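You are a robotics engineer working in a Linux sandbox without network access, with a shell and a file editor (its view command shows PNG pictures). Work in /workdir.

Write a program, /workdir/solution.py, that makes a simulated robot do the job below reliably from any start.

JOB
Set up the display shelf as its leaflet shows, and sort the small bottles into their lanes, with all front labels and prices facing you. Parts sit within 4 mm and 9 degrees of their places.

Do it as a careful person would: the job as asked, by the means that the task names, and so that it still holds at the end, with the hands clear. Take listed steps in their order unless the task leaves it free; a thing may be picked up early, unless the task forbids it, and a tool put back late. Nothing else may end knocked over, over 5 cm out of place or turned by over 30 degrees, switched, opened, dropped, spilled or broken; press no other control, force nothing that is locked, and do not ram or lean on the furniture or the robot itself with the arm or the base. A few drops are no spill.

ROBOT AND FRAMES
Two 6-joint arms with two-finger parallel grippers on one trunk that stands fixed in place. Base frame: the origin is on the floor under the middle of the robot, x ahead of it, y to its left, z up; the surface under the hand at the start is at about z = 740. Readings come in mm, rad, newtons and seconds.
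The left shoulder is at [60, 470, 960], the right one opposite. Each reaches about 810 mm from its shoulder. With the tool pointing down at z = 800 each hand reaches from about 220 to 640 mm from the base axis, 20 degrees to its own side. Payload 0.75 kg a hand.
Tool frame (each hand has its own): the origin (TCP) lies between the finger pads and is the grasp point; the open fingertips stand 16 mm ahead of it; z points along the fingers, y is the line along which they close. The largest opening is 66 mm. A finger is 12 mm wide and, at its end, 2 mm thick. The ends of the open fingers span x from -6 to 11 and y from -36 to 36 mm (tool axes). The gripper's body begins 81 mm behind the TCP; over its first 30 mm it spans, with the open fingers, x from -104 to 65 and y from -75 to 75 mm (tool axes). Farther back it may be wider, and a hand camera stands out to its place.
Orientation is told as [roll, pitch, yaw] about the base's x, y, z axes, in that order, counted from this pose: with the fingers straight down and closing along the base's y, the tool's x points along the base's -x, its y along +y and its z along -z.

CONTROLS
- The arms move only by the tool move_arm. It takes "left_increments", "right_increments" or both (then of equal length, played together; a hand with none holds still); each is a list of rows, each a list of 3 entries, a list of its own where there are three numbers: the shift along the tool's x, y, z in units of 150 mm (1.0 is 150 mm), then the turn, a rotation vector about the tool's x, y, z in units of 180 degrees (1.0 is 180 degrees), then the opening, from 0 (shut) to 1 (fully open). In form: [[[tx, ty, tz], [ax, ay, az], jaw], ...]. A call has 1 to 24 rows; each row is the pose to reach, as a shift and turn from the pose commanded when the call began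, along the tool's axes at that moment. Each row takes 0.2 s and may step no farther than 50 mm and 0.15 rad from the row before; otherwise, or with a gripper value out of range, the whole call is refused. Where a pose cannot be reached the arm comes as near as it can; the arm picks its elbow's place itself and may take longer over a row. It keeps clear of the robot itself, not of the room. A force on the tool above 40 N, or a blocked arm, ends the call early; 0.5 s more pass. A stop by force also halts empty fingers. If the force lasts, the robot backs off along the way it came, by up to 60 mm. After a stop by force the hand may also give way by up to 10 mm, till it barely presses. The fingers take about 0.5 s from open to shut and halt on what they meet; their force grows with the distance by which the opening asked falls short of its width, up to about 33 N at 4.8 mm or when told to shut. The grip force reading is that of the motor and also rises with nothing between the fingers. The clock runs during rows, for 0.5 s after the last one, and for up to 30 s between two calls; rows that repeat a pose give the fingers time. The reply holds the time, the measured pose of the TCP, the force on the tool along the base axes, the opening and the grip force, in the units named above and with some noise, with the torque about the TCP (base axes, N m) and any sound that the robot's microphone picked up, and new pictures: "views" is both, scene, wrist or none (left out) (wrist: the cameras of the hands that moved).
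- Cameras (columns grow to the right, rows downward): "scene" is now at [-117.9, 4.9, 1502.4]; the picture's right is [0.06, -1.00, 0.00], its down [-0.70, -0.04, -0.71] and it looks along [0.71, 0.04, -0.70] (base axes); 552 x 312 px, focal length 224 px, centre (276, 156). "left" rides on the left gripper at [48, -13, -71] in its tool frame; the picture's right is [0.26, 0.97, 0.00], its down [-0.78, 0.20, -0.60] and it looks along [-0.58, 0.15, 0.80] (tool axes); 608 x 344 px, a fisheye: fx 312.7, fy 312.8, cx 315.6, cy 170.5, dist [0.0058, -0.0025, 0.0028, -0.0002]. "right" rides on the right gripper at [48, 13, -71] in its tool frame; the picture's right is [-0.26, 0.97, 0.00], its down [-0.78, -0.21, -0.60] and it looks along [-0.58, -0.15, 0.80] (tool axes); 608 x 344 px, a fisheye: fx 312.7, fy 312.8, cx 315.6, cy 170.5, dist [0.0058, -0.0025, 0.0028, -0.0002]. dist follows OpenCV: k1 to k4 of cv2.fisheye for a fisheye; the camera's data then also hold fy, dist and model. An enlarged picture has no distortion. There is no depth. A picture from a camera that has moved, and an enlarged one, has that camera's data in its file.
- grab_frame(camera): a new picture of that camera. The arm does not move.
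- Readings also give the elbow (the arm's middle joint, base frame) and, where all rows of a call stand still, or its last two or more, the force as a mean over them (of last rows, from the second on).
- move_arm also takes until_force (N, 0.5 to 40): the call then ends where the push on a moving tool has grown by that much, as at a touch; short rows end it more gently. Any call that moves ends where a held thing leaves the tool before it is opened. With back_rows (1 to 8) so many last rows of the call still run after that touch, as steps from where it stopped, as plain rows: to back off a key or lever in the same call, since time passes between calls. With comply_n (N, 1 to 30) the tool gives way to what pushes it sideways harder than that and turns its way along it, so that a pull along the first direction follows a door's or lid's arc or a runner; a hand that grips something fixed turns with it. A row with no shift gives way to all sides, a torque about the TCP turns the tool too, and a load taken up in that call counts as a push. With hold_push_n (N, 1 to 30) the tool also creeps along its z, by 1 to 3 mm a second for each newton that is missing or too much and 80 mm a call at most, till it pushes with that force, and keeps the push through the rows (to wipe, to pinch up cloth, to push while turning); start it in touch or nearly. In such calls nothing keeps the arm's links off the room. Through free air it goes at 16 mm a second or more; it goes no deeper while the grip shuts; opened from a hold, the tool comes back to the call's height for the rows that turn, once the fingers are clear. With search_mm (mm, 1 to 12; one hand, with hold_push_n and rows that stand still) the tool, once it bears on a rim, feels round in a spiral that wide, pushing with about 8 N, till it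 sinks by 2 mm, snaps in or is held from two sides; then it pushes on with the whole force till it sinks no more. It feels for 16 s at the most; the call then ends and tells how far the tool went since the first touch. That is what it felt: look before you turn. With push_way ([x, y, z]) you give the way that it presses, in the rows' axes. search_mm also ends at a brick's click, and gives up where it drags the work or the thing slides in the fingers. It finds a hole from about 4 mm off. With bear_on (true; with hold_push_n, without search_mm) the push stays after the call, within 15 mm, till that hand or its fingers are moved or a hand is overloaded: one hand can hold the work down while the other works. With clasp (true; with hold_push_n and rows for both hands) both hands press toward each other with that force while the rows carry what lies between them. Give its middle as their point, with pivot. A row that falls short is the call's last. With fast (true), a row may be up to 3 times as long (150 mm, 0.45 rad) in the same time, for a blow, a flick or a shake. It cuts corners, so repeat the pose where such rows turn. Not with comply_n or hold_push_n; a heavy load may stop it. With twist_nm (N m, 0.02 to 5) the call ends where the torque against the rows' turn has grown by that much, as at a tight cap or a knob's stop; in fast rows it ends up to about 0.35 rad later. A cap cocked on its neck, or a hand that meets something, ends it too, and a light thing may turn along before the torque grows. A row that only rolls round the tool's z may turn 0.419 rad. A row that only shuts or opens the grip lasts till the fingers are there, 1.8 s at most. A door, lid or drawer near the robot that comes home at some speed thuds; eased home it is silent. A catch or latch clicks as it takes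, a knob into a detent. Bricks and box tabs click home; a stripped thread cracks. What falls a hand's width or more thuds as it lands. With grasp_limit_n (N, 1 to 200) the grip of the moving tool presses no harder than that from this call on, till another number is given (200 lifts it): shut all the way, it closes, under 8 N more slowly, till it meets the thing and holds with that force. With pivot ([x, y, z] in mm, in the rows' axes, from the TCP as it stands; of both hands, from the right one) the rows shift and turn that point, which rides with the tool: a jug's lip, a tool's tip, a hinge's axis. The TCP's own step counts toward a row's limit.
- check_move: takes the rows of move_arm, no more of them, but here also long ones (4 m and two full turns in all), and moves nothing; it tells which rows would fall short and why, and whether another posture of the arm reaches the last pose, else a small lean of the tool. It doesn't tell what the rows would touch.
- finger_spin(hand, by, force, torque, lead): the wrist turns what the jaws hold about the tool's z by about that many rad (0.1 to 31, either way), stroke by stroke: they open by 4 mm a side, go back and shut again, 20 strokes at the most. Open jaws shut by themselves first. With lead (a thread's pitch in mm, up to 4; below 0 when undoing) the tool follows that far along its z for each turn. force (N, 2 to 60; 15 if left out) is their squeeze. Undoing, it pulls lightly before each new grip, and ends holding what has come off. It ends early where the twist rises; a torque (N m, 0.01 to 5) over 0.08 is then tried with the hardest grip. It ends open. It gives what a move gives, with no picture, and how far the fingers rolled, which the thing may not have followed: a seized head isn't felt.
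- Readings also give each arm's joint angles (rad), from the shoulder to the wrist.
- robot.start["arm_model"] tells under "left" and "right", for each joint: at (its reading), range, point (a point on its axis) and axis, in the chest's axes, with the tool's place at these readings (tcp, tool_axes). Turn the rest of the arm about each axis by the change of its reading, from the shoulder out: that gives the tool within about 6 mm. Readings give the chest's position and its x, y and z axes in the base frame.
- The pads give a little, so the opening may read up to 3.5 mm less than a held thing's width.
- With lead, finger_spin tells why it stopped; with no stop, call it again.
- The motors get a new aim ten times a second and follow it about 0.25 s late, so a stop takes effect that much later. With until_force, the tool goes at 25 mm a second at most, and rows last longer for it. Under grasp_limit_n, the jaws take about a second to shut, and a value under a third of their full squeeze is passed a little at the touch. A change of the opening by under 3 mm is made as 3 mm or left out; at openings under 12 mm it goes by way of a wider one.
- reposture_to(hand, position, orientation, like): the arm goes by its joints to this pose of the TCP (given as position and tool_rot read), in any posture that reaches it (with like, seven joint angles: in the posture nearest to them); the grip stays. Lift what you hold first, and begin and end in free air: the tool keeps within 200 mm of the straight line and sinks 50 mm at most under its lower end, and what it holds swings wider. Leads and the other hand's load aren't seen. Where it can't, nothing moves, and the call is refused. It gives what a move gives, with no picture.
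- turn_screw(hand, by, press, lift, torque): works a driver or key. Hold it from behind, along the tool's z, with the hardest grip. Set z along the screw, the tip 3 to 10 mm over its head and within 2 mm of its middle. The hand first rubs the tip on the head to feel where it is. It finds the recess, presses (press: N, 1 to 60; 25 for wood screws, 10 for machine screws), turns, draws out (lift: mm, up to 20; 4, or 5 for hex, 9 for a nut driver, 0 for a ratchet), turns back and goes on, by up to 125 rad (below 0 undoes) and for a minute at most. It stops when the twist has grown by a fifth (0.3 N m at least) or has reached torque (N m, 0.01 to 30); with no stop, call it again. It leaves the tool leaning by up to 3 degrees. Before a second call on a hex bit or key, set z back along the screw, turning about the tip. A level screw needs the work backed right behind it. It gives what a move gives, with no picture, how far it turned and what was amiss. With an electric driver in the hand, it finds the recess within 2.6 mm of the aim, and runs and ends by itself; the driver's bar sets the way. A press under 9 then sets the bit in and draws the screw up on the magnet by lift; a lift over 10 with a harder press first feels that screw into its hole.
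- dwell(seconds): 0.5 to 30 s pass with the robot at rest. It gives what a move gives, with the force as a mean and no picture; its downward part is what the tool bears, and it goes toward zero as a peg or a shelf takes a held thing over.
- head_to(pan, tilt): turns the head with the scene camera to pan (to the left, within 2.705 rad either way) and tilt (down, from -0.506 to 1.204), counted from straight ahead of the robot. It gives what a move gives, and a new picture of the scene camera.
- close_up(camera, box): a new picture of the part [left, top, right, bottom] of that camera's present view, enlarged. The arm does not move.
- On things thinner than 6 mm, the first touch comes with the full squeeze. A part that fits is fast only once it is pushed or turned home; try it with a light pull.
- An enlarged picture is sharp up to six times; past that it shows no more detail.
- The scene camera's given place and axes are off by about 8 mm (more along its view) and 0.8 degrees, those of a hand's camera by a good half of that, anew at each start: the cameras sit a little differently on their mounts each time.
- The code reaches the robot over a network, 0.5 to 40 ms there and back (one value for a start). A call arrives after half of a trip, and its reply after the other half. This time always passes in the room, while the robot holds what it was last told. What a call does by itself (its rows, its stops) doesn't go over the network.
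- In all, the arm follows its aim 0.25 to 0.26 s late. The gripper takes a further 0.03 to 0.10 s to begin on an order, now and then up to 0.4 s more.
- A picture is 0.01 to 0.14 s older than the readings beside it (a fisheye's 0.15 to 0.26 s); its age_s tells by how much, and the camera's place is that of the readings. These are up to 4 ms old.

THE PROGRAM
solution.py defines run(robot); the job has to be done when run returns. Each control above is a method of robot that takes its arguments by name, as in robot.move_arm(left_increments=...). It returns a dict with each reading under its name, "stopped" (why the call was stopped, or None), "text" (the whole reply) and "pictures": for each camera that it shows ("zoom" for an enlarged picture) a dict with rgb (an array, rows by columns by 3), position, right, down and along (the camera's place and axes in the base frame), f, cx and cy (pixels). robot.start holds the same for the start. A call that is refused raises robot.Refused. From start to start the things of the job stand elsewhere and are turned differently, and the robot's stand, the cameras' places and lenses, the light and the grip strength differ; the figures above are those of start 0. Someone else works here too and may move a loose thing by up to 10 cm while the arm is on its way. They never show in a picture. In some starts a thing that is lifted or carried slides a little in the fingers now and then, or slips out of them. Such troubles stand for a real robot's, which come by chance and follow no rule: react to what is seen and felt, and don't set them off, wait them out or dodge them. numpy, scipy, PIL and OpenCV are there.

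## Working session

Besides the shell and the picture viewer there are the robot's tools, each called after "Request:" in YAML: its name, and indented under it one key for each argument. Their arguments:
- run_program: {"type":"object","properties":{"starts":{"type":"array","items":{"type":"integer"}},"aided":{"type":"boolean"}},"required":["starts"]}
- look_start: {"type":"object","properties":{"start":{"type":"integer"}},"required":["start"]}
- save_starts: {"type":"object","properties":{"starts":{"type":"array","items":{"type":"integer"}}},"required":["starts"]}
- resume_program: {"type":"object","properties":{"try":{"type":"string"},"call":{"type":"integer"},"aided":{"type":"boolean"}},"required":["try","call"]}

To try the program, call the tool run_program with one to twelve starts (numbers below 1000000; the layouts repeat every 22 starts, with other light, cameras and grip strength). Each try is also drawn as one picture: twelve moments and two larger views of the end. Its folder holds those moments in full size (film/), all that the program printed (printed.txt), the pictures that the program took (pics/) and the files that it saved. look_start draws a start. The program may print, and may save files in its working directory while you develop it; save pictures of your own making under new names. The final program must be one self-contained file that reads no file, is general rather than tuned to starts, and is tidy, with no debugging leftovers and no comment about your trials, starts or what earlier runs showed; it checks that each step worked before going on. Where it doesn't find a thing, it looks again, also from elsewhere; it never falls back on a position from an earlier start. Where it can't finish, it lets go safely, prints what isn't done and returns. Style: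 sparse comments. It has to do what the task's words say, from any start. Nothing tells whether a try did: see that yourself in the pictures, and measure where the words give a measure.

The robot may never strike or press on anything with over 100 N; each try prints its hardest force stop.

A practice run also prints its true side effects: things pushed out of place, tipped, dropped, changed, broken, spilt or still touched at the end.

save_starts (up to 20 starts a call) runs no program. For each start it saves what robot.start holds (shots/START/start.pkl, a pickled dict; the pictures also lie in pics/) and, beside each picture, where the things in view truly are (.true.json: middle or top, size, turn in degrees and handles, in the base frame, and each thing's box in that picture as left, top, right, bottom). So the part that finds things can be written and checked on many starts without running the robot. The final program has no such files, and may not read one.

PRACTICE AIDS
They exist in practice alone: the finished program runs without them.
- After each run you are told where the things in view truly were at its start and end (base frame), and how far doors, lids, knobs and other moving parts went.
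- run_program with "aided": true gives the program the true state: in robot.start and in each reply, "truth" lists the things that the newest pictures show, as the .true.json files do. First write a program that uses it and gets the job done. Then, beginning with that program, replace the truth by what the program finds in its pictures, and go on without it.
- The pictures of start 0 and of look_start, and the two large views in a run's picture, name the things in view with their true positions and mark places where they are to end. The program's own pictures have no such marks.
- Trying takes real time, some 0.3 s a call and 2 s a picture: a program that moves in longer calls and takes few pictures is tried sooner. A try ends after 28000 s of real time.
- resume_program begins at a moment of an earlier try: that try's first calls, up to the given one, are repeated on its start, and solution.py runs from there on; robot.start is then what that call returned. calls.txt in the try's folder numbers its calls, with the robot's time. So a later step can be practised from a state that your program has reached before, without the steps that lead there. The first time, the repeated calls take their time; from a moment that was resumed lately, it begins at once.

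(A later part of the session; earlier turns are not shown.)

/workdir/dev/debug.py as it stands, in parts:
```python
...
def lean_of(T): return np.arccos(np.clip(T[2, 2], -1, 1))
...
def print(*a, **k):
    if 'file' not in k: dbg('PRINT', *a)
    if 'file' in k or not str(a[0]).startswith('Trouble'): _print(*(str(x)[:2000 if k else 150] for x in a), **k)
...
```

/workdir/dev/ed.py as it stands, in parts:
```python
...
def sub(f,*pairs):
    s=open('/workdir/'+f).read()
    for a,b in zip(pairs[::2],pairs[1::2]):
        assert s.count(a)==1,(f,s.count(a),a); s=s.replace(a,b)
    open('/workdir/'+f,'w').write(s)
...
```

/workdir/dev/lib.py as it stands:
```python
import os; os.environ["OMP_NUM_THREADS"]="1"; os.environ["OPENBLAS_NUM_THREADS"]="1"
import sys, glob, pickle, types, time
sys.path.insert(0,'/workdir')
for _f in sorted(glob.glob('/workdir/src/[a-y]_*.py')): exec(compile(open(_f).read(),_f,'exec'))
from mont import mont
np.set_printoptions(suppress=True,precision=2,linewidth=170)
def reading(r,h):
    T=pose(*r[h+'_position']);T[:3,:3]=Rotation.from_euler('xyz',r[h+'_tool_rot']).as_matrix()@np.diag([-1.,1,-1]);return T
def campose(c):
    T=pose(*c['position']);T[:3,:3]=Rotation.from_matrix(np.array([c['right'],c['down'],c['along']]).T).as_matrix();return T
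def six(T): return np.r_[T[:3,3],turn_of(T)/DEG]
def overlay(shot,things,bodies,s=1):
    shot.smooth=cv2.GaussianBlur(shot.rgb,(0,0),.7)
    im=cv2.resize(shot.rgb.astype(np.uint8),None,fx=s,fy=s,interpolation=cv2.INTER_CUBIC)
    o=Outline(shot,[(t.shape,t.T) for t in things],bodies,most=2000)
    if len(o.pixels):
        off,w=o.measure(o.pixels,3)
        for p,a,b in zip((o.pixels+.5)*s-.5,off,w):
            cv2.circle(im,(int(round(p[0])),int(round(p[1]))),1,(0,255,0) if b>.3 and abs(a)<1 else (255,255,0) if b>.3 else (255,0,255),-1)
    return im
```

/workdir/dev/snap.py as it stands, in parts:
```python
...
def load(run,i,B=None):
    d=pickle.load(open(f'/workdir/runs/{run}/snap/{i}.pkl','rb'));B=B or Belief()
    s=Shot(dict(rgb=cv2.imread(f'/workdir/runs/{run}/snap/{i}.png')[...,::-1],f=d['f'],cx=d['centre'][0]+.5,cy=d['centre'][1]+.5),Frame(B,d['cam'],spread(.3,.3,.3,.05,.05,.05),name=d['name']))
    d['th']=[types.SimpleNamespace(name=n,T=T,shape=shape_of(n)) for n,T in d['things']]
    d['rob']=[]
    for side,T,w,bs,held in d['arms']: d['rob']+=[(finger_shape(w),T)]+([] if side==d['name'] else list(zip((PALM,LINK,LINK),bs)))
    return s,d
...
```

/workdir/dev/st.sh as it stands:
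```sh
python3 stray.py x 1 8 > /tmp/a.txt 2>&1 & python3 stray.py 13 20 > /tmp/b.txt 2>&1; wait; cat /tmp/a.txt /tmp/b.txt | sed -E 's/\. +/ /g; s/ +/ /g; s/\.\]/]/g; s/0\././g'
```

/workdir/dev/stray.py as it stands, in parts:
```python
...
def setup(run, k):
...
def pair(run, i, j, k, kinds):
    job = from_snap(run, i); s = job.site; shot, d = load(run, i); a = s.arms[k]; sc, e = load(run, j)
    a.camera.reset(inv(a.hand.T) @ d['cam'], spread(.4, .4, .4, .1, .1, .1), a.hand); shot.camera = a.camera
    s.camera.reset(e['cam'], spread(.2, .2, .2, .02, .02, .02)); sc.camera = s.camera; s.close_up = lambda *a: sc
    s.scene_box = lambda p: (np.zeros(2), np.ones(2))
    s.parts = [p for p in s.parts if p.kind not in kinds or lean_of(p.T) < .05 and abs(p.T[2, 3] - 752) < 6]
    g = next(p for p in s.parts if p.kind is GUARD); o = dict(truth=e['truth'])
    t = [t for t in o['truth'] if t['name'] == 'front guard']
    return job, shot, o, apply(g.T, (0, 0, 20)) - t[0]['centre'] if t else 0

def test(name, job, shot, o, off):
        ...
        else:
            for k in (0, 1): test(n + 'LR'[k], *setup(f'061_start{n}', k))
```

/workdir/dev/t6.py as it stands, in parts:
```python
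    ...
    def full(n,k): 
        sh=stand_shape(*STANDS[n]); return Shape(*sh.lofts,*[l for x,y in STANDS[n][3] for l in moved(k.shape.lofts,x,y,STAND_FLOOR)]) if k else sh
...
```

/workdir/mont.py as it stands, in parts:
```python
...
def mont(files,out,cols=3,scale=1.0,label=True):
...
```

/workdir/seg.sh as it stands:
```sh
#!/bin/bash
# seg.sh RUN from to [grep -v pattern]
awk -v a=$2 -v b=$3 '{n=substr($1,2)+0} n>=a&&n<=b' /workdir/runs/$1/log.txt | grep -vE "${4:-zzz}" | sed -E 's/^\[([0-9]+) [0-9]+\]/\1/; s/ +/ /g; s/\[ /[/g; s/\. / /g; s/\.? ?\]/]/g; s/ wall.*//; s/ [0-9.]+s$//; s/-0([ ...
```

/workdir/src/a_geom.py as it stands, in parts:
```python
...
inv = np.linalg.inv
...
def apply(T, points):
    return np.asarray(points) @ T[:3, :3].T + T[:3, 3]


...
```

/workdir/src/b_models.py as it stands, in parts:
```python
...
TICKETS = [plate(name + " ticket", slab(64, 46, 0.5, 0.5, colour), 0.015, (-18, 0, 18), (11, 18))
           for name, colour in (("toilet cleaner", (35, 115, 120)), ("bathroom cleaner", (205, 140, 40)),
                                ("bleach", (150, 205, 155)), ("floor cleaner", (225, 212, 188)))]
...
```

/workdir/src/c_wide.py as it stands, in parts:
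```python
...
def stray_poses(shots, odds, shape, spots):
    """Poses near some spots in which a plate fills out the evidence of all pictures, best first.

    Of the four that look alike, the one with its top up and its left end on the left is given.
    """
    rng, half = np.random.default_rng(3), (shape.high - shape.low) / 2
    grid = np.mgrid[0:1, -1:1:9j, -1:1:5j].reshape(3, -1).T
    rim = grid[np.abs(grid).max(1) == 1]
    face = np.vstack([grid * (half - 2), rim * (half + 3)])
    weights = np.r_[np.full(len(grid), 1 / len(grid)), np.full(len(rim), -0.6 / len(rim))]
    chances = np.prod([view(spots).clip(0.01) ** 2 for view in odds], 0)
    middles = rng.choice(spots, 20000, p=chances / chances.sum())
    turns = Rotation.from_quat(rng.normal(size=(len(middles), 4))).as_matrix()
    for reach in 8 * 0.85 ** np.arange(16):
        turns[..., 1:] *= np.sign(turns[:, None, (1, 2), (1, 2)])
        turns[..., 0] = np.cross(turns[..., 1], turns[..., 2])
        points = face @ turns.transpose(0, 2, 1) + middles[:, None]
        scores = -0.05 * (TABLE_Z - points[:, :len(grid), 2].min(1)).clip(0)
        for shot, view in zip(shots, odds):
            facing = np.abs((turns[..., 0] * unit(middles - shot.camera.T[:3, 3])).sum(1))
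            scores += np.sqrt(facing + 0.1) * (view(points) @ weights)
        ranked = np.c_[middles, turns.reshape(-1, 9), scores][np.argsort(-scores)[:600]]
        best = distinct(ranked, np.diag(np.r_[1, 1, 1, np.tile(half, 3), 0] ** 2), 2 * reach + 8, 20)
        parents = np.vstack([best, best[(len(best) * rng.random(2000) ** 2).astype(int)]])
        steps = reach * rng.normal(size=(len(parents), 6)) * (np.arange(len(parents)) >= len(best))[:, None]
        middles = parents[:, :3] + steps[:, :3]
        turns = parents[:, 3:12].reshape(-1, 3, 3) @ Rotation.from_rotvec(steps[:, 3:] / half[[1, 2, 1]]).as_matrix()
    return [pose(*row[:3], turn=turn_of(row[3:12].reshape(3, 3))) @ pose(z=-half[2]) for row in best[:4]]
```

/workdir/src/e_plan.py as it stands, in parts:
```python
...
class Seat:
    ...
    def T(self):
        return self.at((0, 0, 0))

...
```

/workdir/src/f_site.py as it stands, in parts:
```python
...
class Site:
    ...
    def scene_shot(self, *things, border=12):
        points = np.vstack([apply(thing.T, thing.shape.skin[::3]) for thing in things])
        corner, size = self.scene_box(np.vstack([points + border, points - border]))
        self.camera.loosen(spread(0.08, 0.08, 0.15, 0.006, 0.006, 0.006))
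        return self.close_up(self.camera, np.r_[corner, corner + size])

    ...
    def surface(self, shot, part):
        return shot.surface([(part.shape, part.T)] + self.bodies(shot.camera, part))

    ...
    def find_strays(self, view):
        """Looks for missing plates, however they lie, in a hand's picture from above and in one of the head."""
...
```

```bash
cd /workdir; for a in 95 273 352; do ./seg.sh 063_start8 $((a-2)) $a "label|TRUTH|FOUND|stand|small|bottle|platf" 110 | tail -11; done; cd dev;  python3 - <<'EOF'
from snap import *
run='063_start8'; ims=[]
for ids in ((94,95),(272,273),(351,352)):
    for i in ids:
        s,d=load(run,i); ims.append(s.rgb.astype(np.uint8)[:340])
ims=[np.pad(i,((0,340-len(i)),(0,608-i.shape[1]),(0,0))) for i in ims]
mont(ims,'/workdir/m.png',2)
EOF
```

```text
93 go right [323 -262 1040] err [.6 .7 -4.6] [-.5 .3 -.2] w 15.0 
94 fit right 4 things .73 [.2 .5 -.3 0 0 0]
95 fit right toilet ticket .61 [-5.6 .4 0 -1.4 14.6 .4]
95 fit scene toilet ticket None FAIL
95 fit right toilet ticket .61 [-4.3 1.3 .8 1.6 11.3 -.5]
95 fit scene toilet ticket None FAIL
95 fit right toilet ticket .18 FAIL
95 fit scene toilet ticket None FAIL
95 fit right toilet ticket .62 [-4.3 2.5 .3 -1.2 12.1 .1]
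95 fit scene toilet ticket None FAIL
95 SEARCH 94 False 8 {'toilet ticket'} [0 1 2 3]
271 go right [308 -204 1040] err [1.5 -1.3 -1.9] [-.2 0 .1] w 15.0 
272 fit right 4 things .75 [.1 .2 -.1 0 0 -.1]
273 fit right bleach ticket .79 [-10.3 1 -1.9 3.9 9 3.9] e [-6.2 .2 1.7] yaw 1 tilt 23/1
273 fit scene bleach ticket .55 [.3 -.5 -1.3 -.4 0 0] e [-6.3 .1 .4] yaw 1 tilt 23/1
273 fit right bleach ticket .31 FAIL
273 fit scene bleach ticket .75 [-2.7 -1.3 2.8 -4.3 0 -3.6]
273 fit right bleach ticket .56 [6.1 -5.9 -3.8 1.2 -19.5 -.5] e [-4.9 .3 20.6] yaw 10 tilt 82/1
273 fit scene bleach ticket .45 FAIL e [-3.7 0 14.5] yaw 7 tilt 80/1
273 fit right bleach ticket .51 [-8.5 -3.3 -10.4 .6 14.5 0]
273 fit scene bleach ticket .53 [-3.9 1.3 2 1.3 -3.8 4.1]
273 SEARCH 272 False 8 {'bleach ticket'} [0 1 2 3]
350 go right [384 -160 1040] err [1.4 -1.6 -.9] [0 .3 -.2] w 15.0 
351 fit right 4 things .77 [.1 .3 -.2 0 0 0]
352 fit right floor ticket None FAIL
352 fit scene floor ticket .74 [2.7 .7 -3.5 .7 -6 -.2]
352 fit right floor ticket .7 [.4 1.1 2.4 -1.6 -3.3 -1.6]
352 fit scene floor ticket .62 [7.6 6.2 -5.1 .9 2.7 2]
352 fit right floor ticket 1.0 [.3 -.3 2.4 -1.1 -.6 0]
352 fit scene floor ticket None FAIL
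352 fit right floor ticket .65 [14.7 4.5 -2.8 11.1 -37.8 -5.7]
352 fit scene floor ticket .54 [2.5 .5 -.7 .2 .3 .3]
352 SEARCH 351 False 8 {'floor ticket'} [0 1 2 3]
```

View /workdir/m.png

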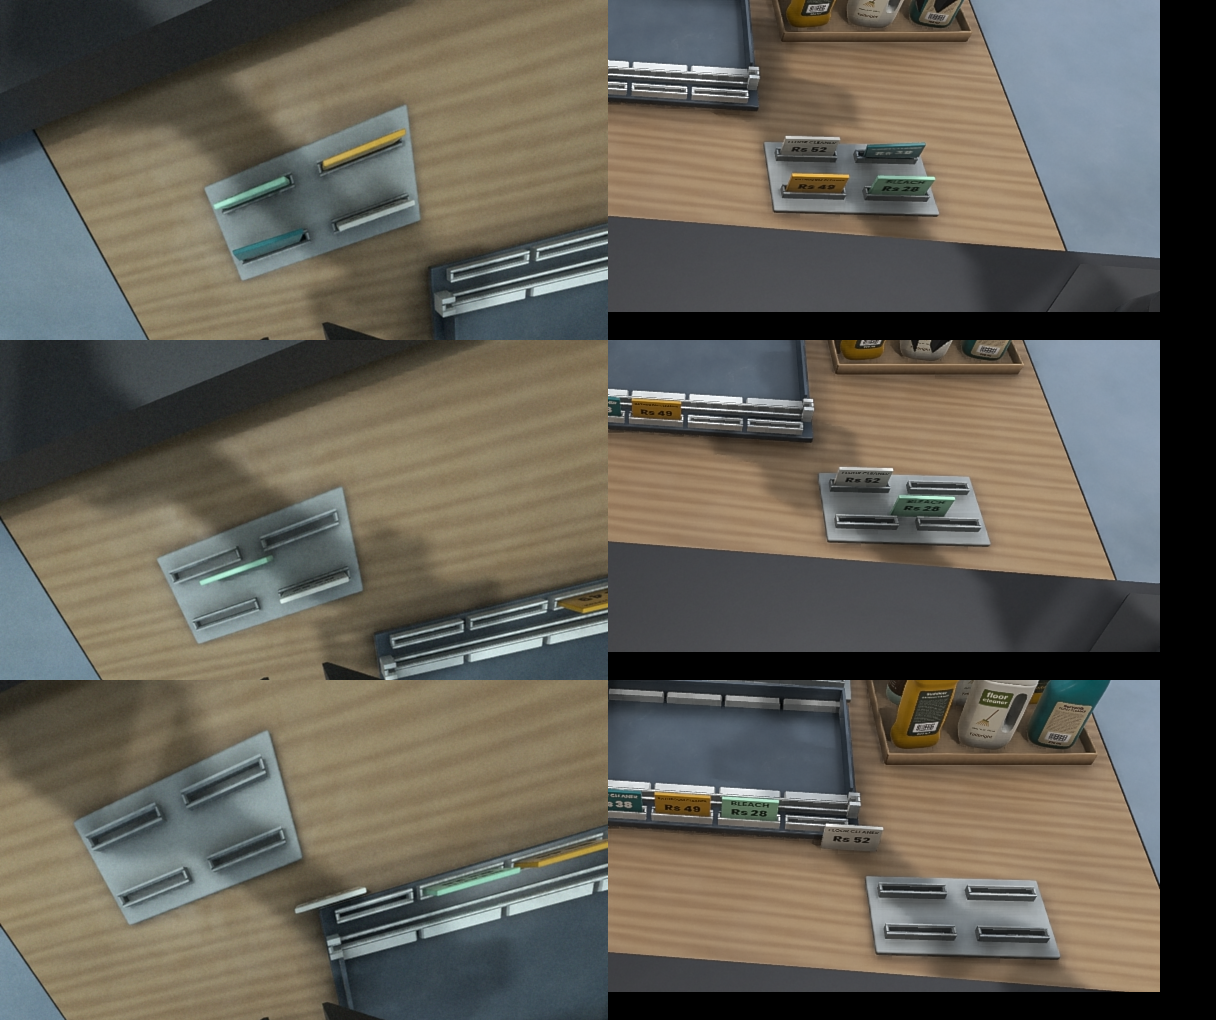

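```bash
cd /workdir/dev; python3 - <<'EOF'
from ed import *
sub('src/c_wide.py','''    face = np.vstack([grid * (half - 2), rim * (half + 3)])
    weights = np.r_[np.full(len(grid), 1 / len(grid)), np.full(len(rim), -0.6 / len(rim))]
''','''    face = np.vstack([grid * (half - 2), rim * (half + 3)])
''','''            scores += np.sqrt(facing + 0.1) * (view(points) @ weights)
''','''            within, around = np.split(view(points), [len(grid)], axis=1)
            scores += np.sqrt(facing + 0.1) * (within.mean(1) - 0.6 * around.clip(-0.1).mean(1))
''')
sub('dev/stray.py',"        else:\n            for k in (0, 1)","""        elif n == 'y':
            for i, kind in ((94, TICKETS[0]), (272, TICKETS[2]), (351, TICKETS[3])): test(i, *pair('063_start8', i, i + 1, 1, [kind]))
        else:
            for k in (0, 1)""",
"s.parts = [p for p in s.parts if p.kind not in kinds or lean_of(p.T) < .05 and abs(p.T[2, 3] - 752) < 6]","s.parts = [p for p in s.parts if p.kind not in kinds]")
EOF
sed -i 's/stray.py 13 20/stray.py y 13 20/' st.sh; bash st.sh | cut -c1-60; python3 - <<'EOF'
from stray import *
for n in (8,13,20):
    job,shot,o,off=setup(f'061_start{n}',1); s=job.site; s.find_strays(shot)
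    for p in s.parts:
        if p.kind in TICKETS:
            for x in (shot,s.scene_shot(p)):
                pts,tone=s.surface(x,p)
                if apply(inv(p.T),x.camera.T[:3,3])[0]<0 and len(pts)>50:
                    t=tone.mean(1); rows=[t[(abs(pts[:,1])<26)&(abs(pts[:,2]-z)<1.5)] for z in range(3,45,3)]
                    print(n,p.name[:6],x.camera.name[:2],' '.join('%2d'%(100*r.std()) if len(r)>5 else ' -' for r in rows))
EOF
```

```text
300 toilet cl [3 3 2] tilt 76/76 ('face', 'right', 17.9) 1.1
626 bleach ti [-3 3 1] tilt 1/0 ('face', 'right', 6.6) .4s
1L divider [-0 -1 -0] tilt 41/47 ('face', 'left', 12.7) 2.4s
1L divider [ 1 -1 -2] tilt 1/0 ('face', 'left', 7.1) .4s
1R toilet cl [ 1 -2 -0] tilt 83/82 ('edge', 'right', 4.1) 1.
1R bathroom [ 1 -1 -1] tilt 89/90 ('slide', 'right', 6.4) .5
1R bleach ti [ 2 -2 -0] tilt 0/0 ('face', 'right', 7.5) .4s
8L divider [ 0 1 -0] tilt 86/87 ('edge', 'left', 3.6) .8s
8L divider [-1 1 1] tilt 0/0 ('face', 'left', 8.5) .4s
8R toilet cl [ 2 -1 -2] tilt 92/90 ('edge', 'right', 7.3) .2
8R bathroom [ 1 -0 -1] tilt 0/0 ('face', 'left', 6.3) .3s
8R bleach ti [ 2 -0 -0] tilt 116/116 None .2s
8R floor cle [ 2 -1 -2] tilt 90/90 ('slide', 'right', 6.3) .
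272 bleach ti [ 2 -0 1] tilt 6/1 ('face', 'right', 7.3) .7s
351 floor cle [34 22 1] tilt 79/0 None .6s
13R toilet cl [ 0 -1 -2] tilt 91/90 ('edge', 'right', 3.8) 1
13R bathroom [ 0 -1 -1] tilt 85/85 ('edge', 'right', 3.9) 1.
13R bleach ti [-1 -1 1] tilt 89/90 ('edge', 'right', 4.8) .8
13R floor cle [-0 -2 0] tilt 89/90 ('edge', 'right', 4.7) .7
20L divider [ 4 2 -4] tilt 130/49 None .6s
20L divider [ 3 4 -2] tilt 1/0 ('face', 'left', 8.3) .9s
20R bathroom [-1 2 -2] tilt 91/90 ('slide', 'right', 6.2) .3
20R bleach ti [-4 6 -3] tilt 13/17 ('face', 'right', 7.7) .2
8 toilet ri  6 10 14 15 15 33 36 36 36 30 12 15 18 17
8 toilet sc  0  0  0  0  0 28 33 34 34 29  1  7 17 16
8 bathro ri  -  - 11 10 11 14 14 13 11 10 10 10  9  9
8 bathro sc  1  2  2  1  2 16 23 24 22  3  1  2  7  4
13 toilet ri 12 12 13 16 19 43 48 49 53 44 25 27 25 27
13 toilet sc 13 13 15 17 17 38 48 47 48 45 22 18 24 27
13 bathro ri  8  8  7  7  6 20 26 27 28 12  8  9 17 17
13 bathro sc  1  1  1  1  1 21 26 26 26  6  1  2  8  8
20 floor  ri  -  -  6  2  4  4  2  5 19 31 33 33 32 19
20 floor  sc  -  -  -  4  3  2 33 50 49 48 51 16  0  0
20 bathro ri  1  1  2  4  7 22 28 27 28 13  9  8 11  9
20 bathro sc  1  0  0  0  1 15 27 27 28 14  2  3 11 13
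20 bleach ri  -  -  -  1  2  4  5  9  9  7 14 17 20 19
20 bleach sc  5  6  5 10 14 12 10  9 28 30 25  2 18 22
```

```bash
cd /workdir; ls; wc -l src/*.py; cat build.sh; diff -q src src058
```

```text
all.txt
build.sh
crop.py
cv.sh
dev
ev.sh
f.png
final039.py
final058.py
fl.sh
last.sh
m.png
m038.png
m2.png
mont.py
pics
runs
rv.sh
seg.sh
shots
solution.py
src
src039
src058
start0
sum.sh
zz.sh
   276 src/a_geom.py
   163 src/b_models.py
    36 src/b_products.py
   260 src/c_vision.py
    96 src/c_wide.py
   224 src/d_kin.py
   376 src/e_plan.py
   412 src/f_site.py
   594 src/g_job.py
  2437 total
#!/bin/bash
# build.sh [extra files...]  -> solution.py
cd /workdir; cat src/[a-y]_*.py "$@" > solution.py; python3 -c "import ast;ast.parse(open('solution.py').read())"; wc -l solution.py
Files src/a_geom.py and src058/a_geom.py differ
Files src/b_models.py and src058/b_models.py differ
Files src/c_wide.py and src058/c_wide.py differ
Files src/d_kin.py and src058/d_kin.py differ
Files src/e_plan.py and src058/e_plan.py differ
Files src/f_site.py and src058/f_site.py differ
Files src/g_job.py and src058/g_job.py differ
```

```bash
cd /workdir; cat src/g_job.py
```

```text
# ---------------------------------------------------------------- handling

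SLIDE, CREEP = spread(1, 0.1, 7, 0.1, 3, 0.2), spread(0.3, 0.1, 0.7, 0.12, 0.5, 0.15)
LENGTHWISE = [(pose(y=y), 0.001 * abs(y)) for y in range(-25, 26, 5)]


def grip_axes(part):
    """A frame between the pads, in a held part's axes: y is across the pads and z is the way that it would slide."""
    down = -part.parent.T[2, :3]
    return inv(part.local) @ pose(*PADS) @ about("y", np.arctan2(down[0], down[2]))


def barely_held(part):
    return apply(inv(part.local), PADS)[2] > (part.shape.high[2] - 1 if part.kind.flat else part.kind.cap[2] + 9)


def wander(part):
    """How a part may be off when it is left alone: a plate within its slot's plane, a bottle on its floor."""
    if part.fallen:
        return spread(4, 3, 3, 1.5, 6, 3) if part.kind.flat else spread(3, 3, 3, 1.5, 1.5, 3)
    if part.kind.flat:
        return spread(2, 6, 4, 2, 12, 0.8) if part.astray else spread(0.3, 2, 2, 1.5, 0.7, 0.2)
    return spread(2, 2, 0.3, 0.5, 0.5, 3)


def holding_at(part, seat, offset):
    """The hand's pose that has a held part at an offset from its seat.

    A plate's free end keeps off the slot's end. A bottle is aimed short, as the arm gives outward on setting it down.
    """
    hold = inv(part.local)
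    if part.kind.flat:
        return seat.at(offset) @ pose(y=np.clip(hold[1, 3] / 130, -0.8, 0.8)) @ hold
    return pose(*0.7 * unit((part.parent.base.T - seat.T)[:2, 3])) @ seat.at(offset) @ hold


def sits(part, seat, distance, degrees):
    middle = pose(z=part.shape.high[2] / 2)
    off, angle = apart(part.T @ middle, seat.T @ middle)
    return off < distance and angle < degrees * DEG


def pinched(kind, local):
    """A part's pose in the hand, once the fingers have centred it and squared it to their pads."""
    if kind.flat:
        across = local[:3, 2 if by_edges(kind, inv(local)) else 0]
        pivot = PADS - across * np.dot(PADS - apply(local, kind.shape.corners.mean(0)), across)
        turn = np.cross(across, (0, np.sign(across[1]), 0))
    else:
        pivot, turn = apply(local, kind.cap), np.cross(local[:3, 2], local[:3, 2] * (1, 0, 1))
    return pose(*pivot * (1, 0, 1), turn=turn) @ pose(*-pivot) @ local


def hover(part, hand):
    """The hand's pose lifted till its fingertips are clear of a part, or drawn back from a plate that leans."""
    way = -hand[:3, 2] if part.kind.flat and (part.fallen or part.held) else np.eye(3)[2]
    tips = (apply(hand, finger_shape(0).edges[:, 0]) @ way).min()
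    return pose(*way * np.clip((apply(part.T, part.shape.skin) @ way).max() + 14 - tips, 25, 70)) @ hand


class Handler:
    """Moves the hands, and picks up and puts down parts."""

    def __init__(self, site):
        self.site, self.arms, self.resting = site, site.arms, set()

    def clear_view(self):
        for arm in self.arms:
            here = arm.hand.T[:2, 3]
            arm.go(pose(*here - 80 * unit(here - arm.shoulder[:2, 3]), 1080) @ DOWN, free=False)
            arm.go(arm.rest, free=False)
            arm.anchor()
            self.resting.add(arm)

    def travel(self, arm, goal, margins=(18, 10, 4)):
        """Moves a hand to a pose. The other arm gets out of the way, unless it holds something."""
        other, = (other for other in self.arms if other is not arm)
        if goal is not arm.rest:
            if not other.held:
                self.rest(other)
            self.resting.discard(arm)
        in_the_way = [(other.hand.shape, other.hand.T), *other.bodies()] if other.held else []
        relief = Relief(self.site.things(arm.held), in_the_way)
        points = laden(arm.held.kind, inv(arm.held.local)) if arm.held else arm.hand.shape.skin
        for margin in margins:
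            path = find_path(arm, arm.hand.T, goal, points, relief, margin)
            if path:
                for waypoint in legs(arm, path + [goal]):
                    arm.go(waypoint, 1.0 if margin > 15 else 0.5)
                return
        raise Trouble(f"the {arm.side} hand has no free way")

    def rest(self, *arms):
        for arm in arms:
            if arm not in self.resting:
                self.travel(arm, arm.rest)
                arm.anchor()
                self.resting.add(arm)

    def calibrate(self, arm):
        """Looks at the fingers and the shelf from several postures, which shows the arm's and its camera's errors."""
        site, side = self.site, np.sign(arm.shoulder[1, 3])
        views = [(-70, 110, 190, 0, -5), (-10, 170, 160, -70, 0), (-60, 40, 150, 25, 0), (-70, 120, 110, -40, 25),
                 (-40, 130, 130, -20, -15), (-90, 150, 170, -30, 10), (-50, 90, 210, 10, 0)]
        seen = 0
        for x, y, z, spin, tilt in views:
            goal = site.fixtures["shelf"].T @ pose(x, side * y, z) @ about("z", side * spin * DEG)
            goal = goal @ about("y", -tilt * DEG) @ DOWN
            for _ in range(8):
                if arm.solve(goal[None])[1][0] < 0.12:
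                    away = unit(goal[:3, 3] - arm.shoulder[:3, 3])
                    goal[:3, :3] = pose(turn=np.cross(away, (0, 0, 0.12)))[:3, :3] @ goal[:3, :3]
                    goal[:2, 3] -= 12 * away[:2]
            margin = 25 if seen else 45
            goals = raised(goal, range(0, 100, 10))
            free = Relief(site.things()).admits(arm, goals, arm.hand.shape.skin, margin)
            if not free.any():
                continue
            self.travel(arm, goals[free.argmax()], (margin, margin - 8))
            shot = site.hand_shot(arm)
            fingers = fit(shot, [arm.hand], lambda: [(arm.hand.shape, arm.hand.T)], 0.5) or 0
            seen += (site.fit(shot, site.landmarks(), 0.6) or 0) >= 0.6 and fingers >= 0.5
            if seen == 4:
                return
        if seen < 2:
            raise Trouble(f"the {arm.side} hand's camera does not find the shelf")

    def settle(self, arm, goal, points, tolerance, tries=5):
        """Corrects the hand till these points of it are where the goal has them; height counts less."""
        for _ in range(tries):
            off = norm((apply(goal, points) - apply(arm.hand.T, points)) * (1, 1, 0.45), axis=-1).max()
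            if off < tolerance and apart(goal, arm.hand.T)[1] < 1.5 * DEG:
                break
            arm.go(goal, 0.35)

    def misses(self, arm, part, *leeway):
        """Looks at a part with the head's and the hand's camera; tells whether it is missing where it should show."""
        shots = [self.site.scene_shot(part), self.site.hand_look(arm)]
        return self.site.spot(shots[::-1] if part.fallen else shots, part, *leeway) is False

    def advance(self, hop):
        if hop.end is not None:
            move = self.hand_over if hop.part.held else self.slide if hop.part.kind.flat else self.drag
            move(hop.arm, hop.part, hop.grasp, hop.end)
        elif hop.arm.held is None:
            self.pick(hop.arm, hop.part, hop.grasp, hop.hold)
        elif hangs_over(hop.part, hop.seat) or self.carry(hop.arm, hop.seat):
            self.put(hop.arm, hop.seat)

    def reach(self, arm, part, grasp, opening):
        """Puts the open fingers round a part, unless a closer look calls for a new plan."""
        planned, arm.opening = part.T @ grasp, opening
        arm.picks.append(planned)
        self.travel(arm, hover(part, planned))
        part.loosen(wander(part) if part.fallen else spread(0.5, 0.5, 0.1, 0.1, 0.1, 0.3))
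        if self.misses(arm, part, wander(part) if part.astray else spread(3, 3, 0.1, 0.1, 0.1, 4)):
            self.site.forget(part)
            raise Trouble(f"the {part.name} is not where it was")
        distance, angle = apart(part.T @ grasp, planned)
        if distance > (4 if part.fallen else 8) or angle > 10 * DEG:
            return False
        self.settle(arm, hover(part, part.T @ grasp), (0, 0, 10), 3.0)
        self.settle(arm, part.T @ grasp, (0, 0, 10), 1.5, 2 if part.fallen else 5)
        return True

    def drag(self, arm, part, grasp, end):
        """Pulls a lying bottle along by its body."""
        if self.reach(arm, part, grasp, FULL_OPENING):
            try:
                arm.grip(30, 15)
                arm.go(end @ grasp, 0.2, free=False)
            finally:
                part.reset(arm.hand.T @ inv(grasp), wander(part))
                arm.grip(FULL_OPENING)
            arm.go(hover(part, arm.hand.T), 0.2, free=False)

    def slide(self, arm, part, grasp, end):
        """Pulls a lying plate along under the fingertips."""
        if self.reach(arm, part, grasp, 16):
            pressing, shift = pose(z=-7) @ part.T @ grasp, ((end - part.T) @ upper_face(part))[:3, 3]
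            arm.go(pressing, 0.15, free=False)
            arm.go(pose(*shift) @ pressing, 0.15, free=False)
            part.reset(end, wander(part))
            arm.go(pose(z=30) @ arm.hand.T, 0.2, free=False)

    def hand_over(self, taker, part, grasp, offer):
        giver, = (arm for arm in self.arms if arm is not taker)
        self.travel(giver, offer @ inv(part.local))
        self.look_at_held(giver)
        if self.grab(taker, part, grasp):
            giver.held = None
            self.back_off(giver, part)
            self.rest(giver)
            self.look_at_held(taker)

    def feel_for_edges(self, arm, part, grasp):
        """Grips a lying plate with the fingertips on its support, or higher if they meet that instead."""
        for depth in (4, 0, -1.5):
            arm.go(part.T @ grasp @ pose(z=depth), 0.15, free=False)
            if arm.squeeze(width_in(part.kind, grasp)):
                return True
            arm.grip(approach_opening(part.kind, grasp))
        return False

    def grab(self, arm, part, grasp):
        """Closes the fingers on a part, unless a closer look calls for a new plan."""
        kind = part.kind
        if not self.reach(arm, part, grasp, approach_opening(kind, grasp)):
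            return False
        try:
            if not (self.feel_for_edges(arm, part, grasp) if by_edges(kind, grasp) else arm.squeeze(kind.thickness)):
                raise Trouble(f"the fingers missed the {part.name}")
        except Trouble:
            self.back_off(arm, part)
            self.site.forget(part)
            raise
        arm.held, part.origin, part.astray = part, self.site.seat_under(part), False
        part.reset(pinched(kind, inv(arm.hand.T) @ part.T), np.zeros(6), arm.hand)
        part.loosen(spread(1, 0.6, 1, 0.7, 1.5, 0.4 if kind.flat else 1.5), inv(part.local))
        return True

    def pick(self, arm, part, grasp, hold):
        off_its_slot = part.astray and part.kind.flat
        if not self.grab(arm, part, grasp):
            return
        if hold is not None:
            self.swing_up(arm, hold)
        arm.go(pose(z=30) @ arm.hand.T, 0.25, free=False)
        self.look_at_held(arm)
        if barely_held(part) and not off_its_slot:
            self.put(arm, part.origin)

    def swing_up(self, arm, hold):
        """Raises a fallen bottle in a grip so light that it turns upright between the pads."""
        part = arm.held
        poses, grasps = swing(part.T, inv(part.local), hold)
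        part.origin = Seat(None, pose(z=self.site.floor_at(part.T) - part.T[2, 3]) @ upright(part.T),
                           TABLE_APPROACH, BOTTLE_PLAY)
        forces = [3, 5, 8]
        arm.squeeze(part.kind.thickness, forces.pop())
        for T, grasp in zip(poses[1:], grasps[1:]):
            arm.go(T @ grasp, 0.3, free=False)
            self.find_swung(arm)
            while forces and lean_of(part.T) > lean_of(T) + 14 * DEG:
                arm.squeeze(part.kind.thickness, forces.pop())
                self.find_swung(arm)
        arm.squeeze(part.kind.thickness)

    def find_swung(self, arm):
        """Finds how far a held part has turned between the pads, or a plate has slid along them."""
        site, part = self.site, arm.held
        shots, axes = [site.scene_shot(part, border=40), site.hand_look(arm)], grip_axes(part)
        part.loosen(SLIDE if part.kind.flat else spread(1, 0.1, 2, 1, 7, 2), axes)
        turns = [(axes @ about("y", angle) @ inv(axes), 0.15 * abs(angle)) for angle in np.arange(-45, 46, 15) * DEG]
        site.best_move(shots, part, turns + (LENGTHWISE if part.kind.flat else []))

    def look_at_held(self, arm):
        part = arm.held
        part.loosen(CREEP * (1 if part.kind.flat else 2), grip_axes(part))
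        if arm.width < arm.opening + 0.8 or self.misses(arm, part, SLIDE, grip_axes(part), 0.3):
            raise Trouble(f"the {part.name} is not seen in the fingers")

    def carry(self, arm, seat):
        """Brings a held part over a seat; tells whether it stayed as it was in the fingers."""
        part, held = arm.held, arm.held.local
        for margin in (18, 12, 8):
            path = carry_path(arm, part.kind, arm.hand.T, inv(held), seat, Relief(self.site.things(part)), margin)
            for waypoint in legs(arm, path or []):
                arm.go(waypoint, 0.7 if margin > 10 else 0.4)
                self.look_at_held(arm)
                if apart(held, part.local)[0] > 6 or apart(held, part.local)[1] > 8 * DEG:
                    return False
            if path:
                return True
        raise Trouble(f"there is no free way for the {part.name}")

    def put(self, arm, seat):
        """Lines a held part up and lowers it. A plate that does not go in is tried a little to each side."""
        part = arm.held
        allowed = np.array((3.5, 7, 3.5) if part.kind.flat else (1.8, 1.8, 4.5) if seat.holder else (9, 9, 4.5))
        way_in = seat.approach[1:][-2 if hangs_over(part, seat) else 0:]
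        nudges = [(0, 0), (0, 1.5), (0, -1.5), (-2, 0), (2, 0), (0, 3), (0, -3)] if part.kind.flat else 5 * [(0, 0)]
        for attempt, nudge in enumerate(nudges):
            shift = np.abs(seat.local[:3, :2]) @ nudge
            for offset in seat.approach[-2:] if attempt else way_in:
                self.line_up(arm, seat, shift + offset, 2.0)
                self.look_at_held(arm)
                self.line_up(arm, seat, shift + offset, 1.0 if offset is seat.approach[-1] else 2.0)
            slack = min(attempt, 4) * np.array((0.4, 0.4, 0.7 if part.kind.flat else 0.4))
            if (self.lower(arm, seat, shift) < allowed + slack).all():
                return self.release(arm, seat)
            arm.go(pose(z=seat.approach[-2][2] - foot_error(part, seat)[:, 2].min()) @ arm.hand.T, 0.25, free=False)
            part.loosen(spread(0.7, 0.1, 2, 0.3, 2.5, 0.2), grip_axes(part))
            self.look_at_held(arm)
        raise Trouble(f"the {part.name} does not go into its place")

    def line_up(self, arm, seat, offset, tolerance):
        part = arm.held
        self.settle(arm, holding_at(part, seat, offset), apply(part.local, foot_of(part)), tolerance, 7)

    def lower(self, arm, seat, shift):
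        """Lowers a held part in stages till it holds the hand back; gives how far it then is off its seat."""
        part, left, aim = arm.held, seat.approach[-1][2], 0
        for _ in range(7):
            aim = max(left - 12, aim - 4 if aim < 0 else -4)
            goal = holding_at(part, seat, shift + (0, 0, aim))
            arm.go(goal, 0.15, free=False)
            lag = (arm.hand.T - goal)[2, 3]
            if aim > 10:
                self.look_at_held(arm)
            left = foot_error(part, seat)[:, 2].mean()
            if lag > 10.5 or (lag > 3 and left < (2 if part.kind.flat else 4.5)):
                break
        self.look_at_held(arm)
        error = foot_error(part, seat)
        return np.r_[np.abs(error[:, :2]).max(0), max(left, *error[:, 2])]

    def release(self, arm, seat):
        part, arm.held = arm.held, None
        base = np.eye(4) if seat.holder is None else seat.holder.T
        part.reset(inv(base) @ part.T, spread(1.5, 1.5, 1.5, 2, 2, 2), seat.holder)
        part.pin(seat.holder, seat.local, seat.play)
        if seat.holder is self.site.fixtures["shelf"]:
            self.site.shelved.add(part.kind)
        arm.go(arm.hand.T, free=False)
        self.back_off(arm, part)
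        if self.misses(arm, part, wander(part)):
            self.site.forget(part)
            raise Trouble(f"the {part.name} did not stay where it was put")

    def back_off(self, arm, part):
        above = part.shape.skin[part.shape.skin[:, 2] > apply(inv(part.T) @ arm.hand.T, PADS)[2]]
        width = 2 * np.abs(apply(inv(arm.hand.T) @ part.T, above)[:, 1]).max(initial=arm.width / 2)
        arm.grip(np.clip(width + (8 if part.kind.flat else 14), approach_opening(part.kind), FULL_OPENING))
        arm.go(hover(part, arm.hand.T), 0.35)

    def let_go(self, arm):
        part, arm.held = arm.held, None
        part.reset(part.T, UPRIGHT)
        self.back_off(arm, part)


def legs(arm, path):
    return [waypoint for last, waypoint in zip([arm.hand.T] + path, path) if not np.allclose(last, waypoint, atol=1e-3)]


# ---------------------------------------------------------------- the job

def both_ways(kind, seats):
    return [seat.turned(angle) for seat in seats for angle in (0, np.pi)[:1 + kind.reversible]]


@dataclass(eq=False)
class Step:
    kind: Kind
    seat: Seat
    place: str
    part: Part = None

    @property
    def stage(self):
        return "bottles" if not self.kind.flat else "tickets" if self.kind in TICKETS else self.kind.name

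    def met_by(self, part, distance, degrees):
        seats = both_ways(self.kind, [self.seat])
        return not part.astray and any(sits(part, seat, distance, degrees) for seat in seats)

    def blocked_by(self, part):
        """Whether a bottle stands in the lane in front of this step's place, or one of another kind on it."""
        if self.kind.flat or part.kind.flat or part.held:
            return False
        (x, y), (depth, lane) = (inv(self.seat.holder.T) @ part.T)[:2, 3], self.seat.local[:2, 3]
        return 0 < x < depth + (-30 if part.kind is self.kind else 30) and abs(y - lane) < LANE / 2


class Job:
    def __init__(self, robot):
        self.site = Site(robot)
        self.arms, self.handler, self.steps = self.site.arms, Handler(self.site), []

    def run(self):
        self.handler.clear_view()
        complete = self.site.search(self.site.overview())
        if "shelf" not in self.site.fixtures or self.site.order is None:
            complete = self.look_around()
        if "shelf" not in self.site.fixtures or self.site.order is None:
            raise Trouble("the shelf or its leaflet is not to be found")
        for arm in self.arms:
            self.handler.calibrate(arm)
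        if not complete:
            self.look_around()
        self.steps = self.leaflet_steps()
        for _ in range(2 * len(self.steps)):
            if self.pending():
                step = self.pending()[0]
                self.do(step)
                if all(other.stage != step.stage for other in self.pending()):
                    self.review()

    def pending(self):
        return [step for step in self.steps if not step.part]

    def leaflet_steps(self):
        """Within each of the leaflet's steps the place farthest from the stock comes first."""
        site, shelf = self.site, self.site.fixtures["shelf"]
        dividers = [Step(DIVIDER, site.slots(DIVIDER)[lane], f"right of lane {lane + 1}") for lane in range(3)]
        guard = [Step(GUARD, site.slots(GUARD)[0], "in its slot")]
        tickets, bottles = [], []
        for lane, k in enumerate(site.order):
            tickets.append(Step(TICKETS[k], site.slots(TICKETS[k])[lane], f"at lane {lane + 1}"))
            for x, row in zip(BOTTLE_XS, ("back", "middle", "front")):
                seat = Seat(shelf, pose(x, LANES[lane], DECK) @ pose(*BOTTLES[k].origin), LANE_APPROACH, BOTTLE_PLAY)
                bottles.append(Step(BOTTLES[k], seat, f"in the {row} of lane {lane + 1}"))
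        for group, name in ((dividers, "divider stand"), (tickets, "ticket stand")):
            group.sort(key=lambda step: -apart(step.seat.T, site.fixtures.get(name, shelf).T)[0])
        return dividers + guard + tickets + bottles

    def relays(self, part):
        """Free seats where a part can be set down for a new grip: slots for plates, bare table for bottles."""
        site = self.site
        if part.kind.flat:
            aim = self.pending()[0].seat
            seats = site.slots(part.kind) + site.slots(GUARD)[:part.kind is DIVIDER]
            seats = [seat for seat in seats if site.is_free(seat.T, part) and apart(seat.T, aim.T)[0] > 15]
            return both_ways(part.kind, seats)
        places = np.array([pose(*place) for place in site.bare]).reshape(-1, 4, 4)
        places = places[Relief(site.things(part)).clears(places, np.array([(0, 0, 61)]), 60)]
        chosen = {norm(places[:, :2, 3] - (290, y), axis=1).argmin() for y in (-160, 0, 160) if len(places)}
        places = [places[k] @ turn for k in chosen for turn in turns_on(0, range(0, 360, 30))]
        places += [part.origin.T] if part.held else []
        return [Seat(None, place, TABLE_APPROACH, BOTTLE_PLAY) for place in places]

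    def plan(self, part, goals=None, without=None):
        """The next hop toward the goals or, without goals, onto any relay seat."""
        relays, relief, eye = self.relays(part), Relief(self.site.things(part, without)), self.site.camera.T[:3, 3]
        if part.fallen and not part.kind.flat:
            return cheapest([plan_raising(self.arms, part, relief, eye), plan_dragging(self.arms, part, relief)])
        if goals is None:
            goals, relays = relays, []
        if not goals:
            return None
        seats = [(seat, 0) for seat in goals] + [(seat, 4) for seat in relays]
        if part.held and by_edges(part.kind, inv(part.local)):
            return plan_handover(self.arms, self.carrier(), part, inv(part.local), seats, relief, eye)
        hop = plan_hop(self.arms, part, goals, relays, relief, eye) if part.held or abs(part.T[2, 0]) < 0.94 else None
        if not hop and part.fallen and abs(part.T[2, 0]) > 0.6:
            return (plan_lifting(self.arms, part, seats, relief, eye)
                    or plan_sliding(self.arms, part, self.site.floor_at(part.T), relief))
        return hop

    def choose(self, step, parts):
        """The next hop. Bottles in front of the place are taken out first, and so are neighbours that hem a part in."""
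        arm, goals = self.carrier(), both_ways(step.kind, [step.seat])
        ahead = list(filter(step.blocked_by, self.site.parts))
        if arm:
            if ahead or arm.held.kind is not step.kind or not self.site.is_free(step.seat.T, arm.held):
                goals = [seat for seat in self.relays(arm.held) if apart(seat.T, arm.held.origin.T)[0] > 60]
            return self.plan(arm.held, goals)
        if ahead:
            parts, goals = [max(ahead, key=lambda part: apart(part.T, step.seat.T)[0])], None
        parts = [part for part in parts if step.met_by(part, 30, 360)] or parts
        for astray in (True, False):
            hop = cheapest(self.plan(part, goals) for part in parts if part.astray == astray)
            if hop:
                return hop
        pairs = [(part, other) for part in parts for other in self.loose() if 0 < apart(part.T, other.T)[0] < 180]
        freeing = [other for part, other in pairs if self.plan(part, goals, other)]
        return cheapest(map(self.plan, freeing or [other for part, other in pairs if not part.kind.flat]))

    def loose(self):
        return [part for part in self.site.parts if all(part is not step.part for step in self.steps)]

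    def carrier(self):
        return next((arm for arm in self.arms if arm.held), None)

    def do(self, step):
        """Works on a step through its troubles, unless an earlier step turns out to be undone.

        After every second trouble the part is gripped anew.
        """
        for arm in self.arms:
            arm.picks.clear()
        for attempt in range(8):
            try:
                if attempt:
                    self.recover()
                if step is not self.pending()[0]:
                    return
                if attempt % 2 == 0:
                    self.set_aside()
                return self.bring(step)
            except Trouble as trouble:
                print(f"Trouble: {trouble}.")
        raise Trouble(f"the {step.kind.name} does not get {step.place}")

    def bring(self, step):
        """Plans and makes one move after another till a part sits in the step's place."""
        for moves in range(16):
            allowed = 3.5 if step.kind.flat else min(1.9 + 0.07 * moves, 2.8)
            parts = [] if self.carrier() else [part for part in self.loose() if part.kind is step.kind]
            step.part = next((part for part in parts if step.met_by(part, allowed, 6)), None)
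            if step.part:
                return
            hop = self.choose(step, parts)
            if not hop:
                break
            for other in self.steps:
                if other.part is hop.part:
                    other.part = None
            self.handler.advance(hop)
        raise Trouble(f"no {step.kind.name} can be brought {step.place}")

    def set_aside(self):
        """Puts what a hand holds on a relay seat."""
        for _ in range(4):
            hop = self.carrier() and self.plan(self.carrier().held)
            if hop:
                self.handler.advance(hop)

    def recover(self):
        """Feels whether a held part is still there; with empty hands, checks everything."""
        arm = self.carrier()
        if arm:
            part = arm.held
            if arm.squeeze(width_in(part.kind, inv(part.local))):
                return self.handler.find_swung(arm)
            part.astray = True
            try:
                self.handler.let_go(arm)
                self.handler.rest(arm)
            finally:
                self.site.forget(part)
        self.review()
        for kind in self.site.lost:
            raise Trouble(f"the {kind.name} has fallen and is not to be found")

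    def review(self):
        """Checks every part with the arms out of the way, and searches for those that are gone."""
        site = self.site
        self.handler.rest(*self.arms)
        waiting = list(site.parts)
        while waiting:
            group = [part for part in waiting if apart(part.T, waiting[0].T)[0] < 220]
            shot = site.scene_shot(*group)
            for part in group:
                waiting.remove(part)
                if part.astray or site.spot([shot], part, wander(part)) is False:
                    site.forget(part)
        for step in self.steps:
            if step.part not in site.parts or not step.met_by(step.part, 5 if step.kind.flat else 3, 7.5):
                step.part = None
        if any(map(site.lacks, STOCK)):
            self.look_around()

    def look_around(self):
        """Searches with the head's camera, and then with the hands' cameras from above."""
        site = self.site
        self.handler.rest(*self.arms)
        if site.search(site.overview(), bool(self.steps)):
            return True
        spots = [(np.clip(x, 300, 460), np.copysign(np.clip(abs(y), 160, 420), y), 0) for x, y in site.lost.values()]
        for side in (1, -1):
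            spots += [(480, side * 420, 0), (440, side * 200, side * -40), (280, side * 300, 0)]
        for x, y, spin in spots:
            arm = self.arms[int(y < 0)]
            self.handler.travel(arm, pose(x, y, 1040) @ about("z", spin * DEG) @ about("y", 0.1) @ DOWN)
            if site.search(site.hand_look(arm), bool(self.steps)):
                return True
        return False

    def leave(self):
        """Sets down what a hand still holds, as low as it can, and clears the hands."""
        for arm in self.arms:
            if arm.held:
                part = arm.held
                lower = raised(arm.hand.T, range(0, -300, -3))
                points = np.vstack([arm.hand.shape.skin, apply(part.local, part.shape.skin)])
                free = Relief(self.site.things(part)).admits(arm, lower, points, 0)
                arm.go(lower[max(free.argmin() - 1, 0)], 0.3, free=False)
                self.handler.let_go(arm)
        self.handler.rest(*self.arms)


def run(robot):
    job = Job(robot)
    for stage in (job.run, job.set_aside, job.leave):
        try:
            stage()
        except (Trouble, robot.Refused, np.linalg.LinAlgError) as trouble:
            print(f"Stopped: {trouble}.")
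    undone = [f"the {step.kind.name} {step.place}" for step in job.pending()] if job.steps else ["the whole job"]
    print(f"Not done: {', '.join(undone)}." if undone else "The display is set up.")
```

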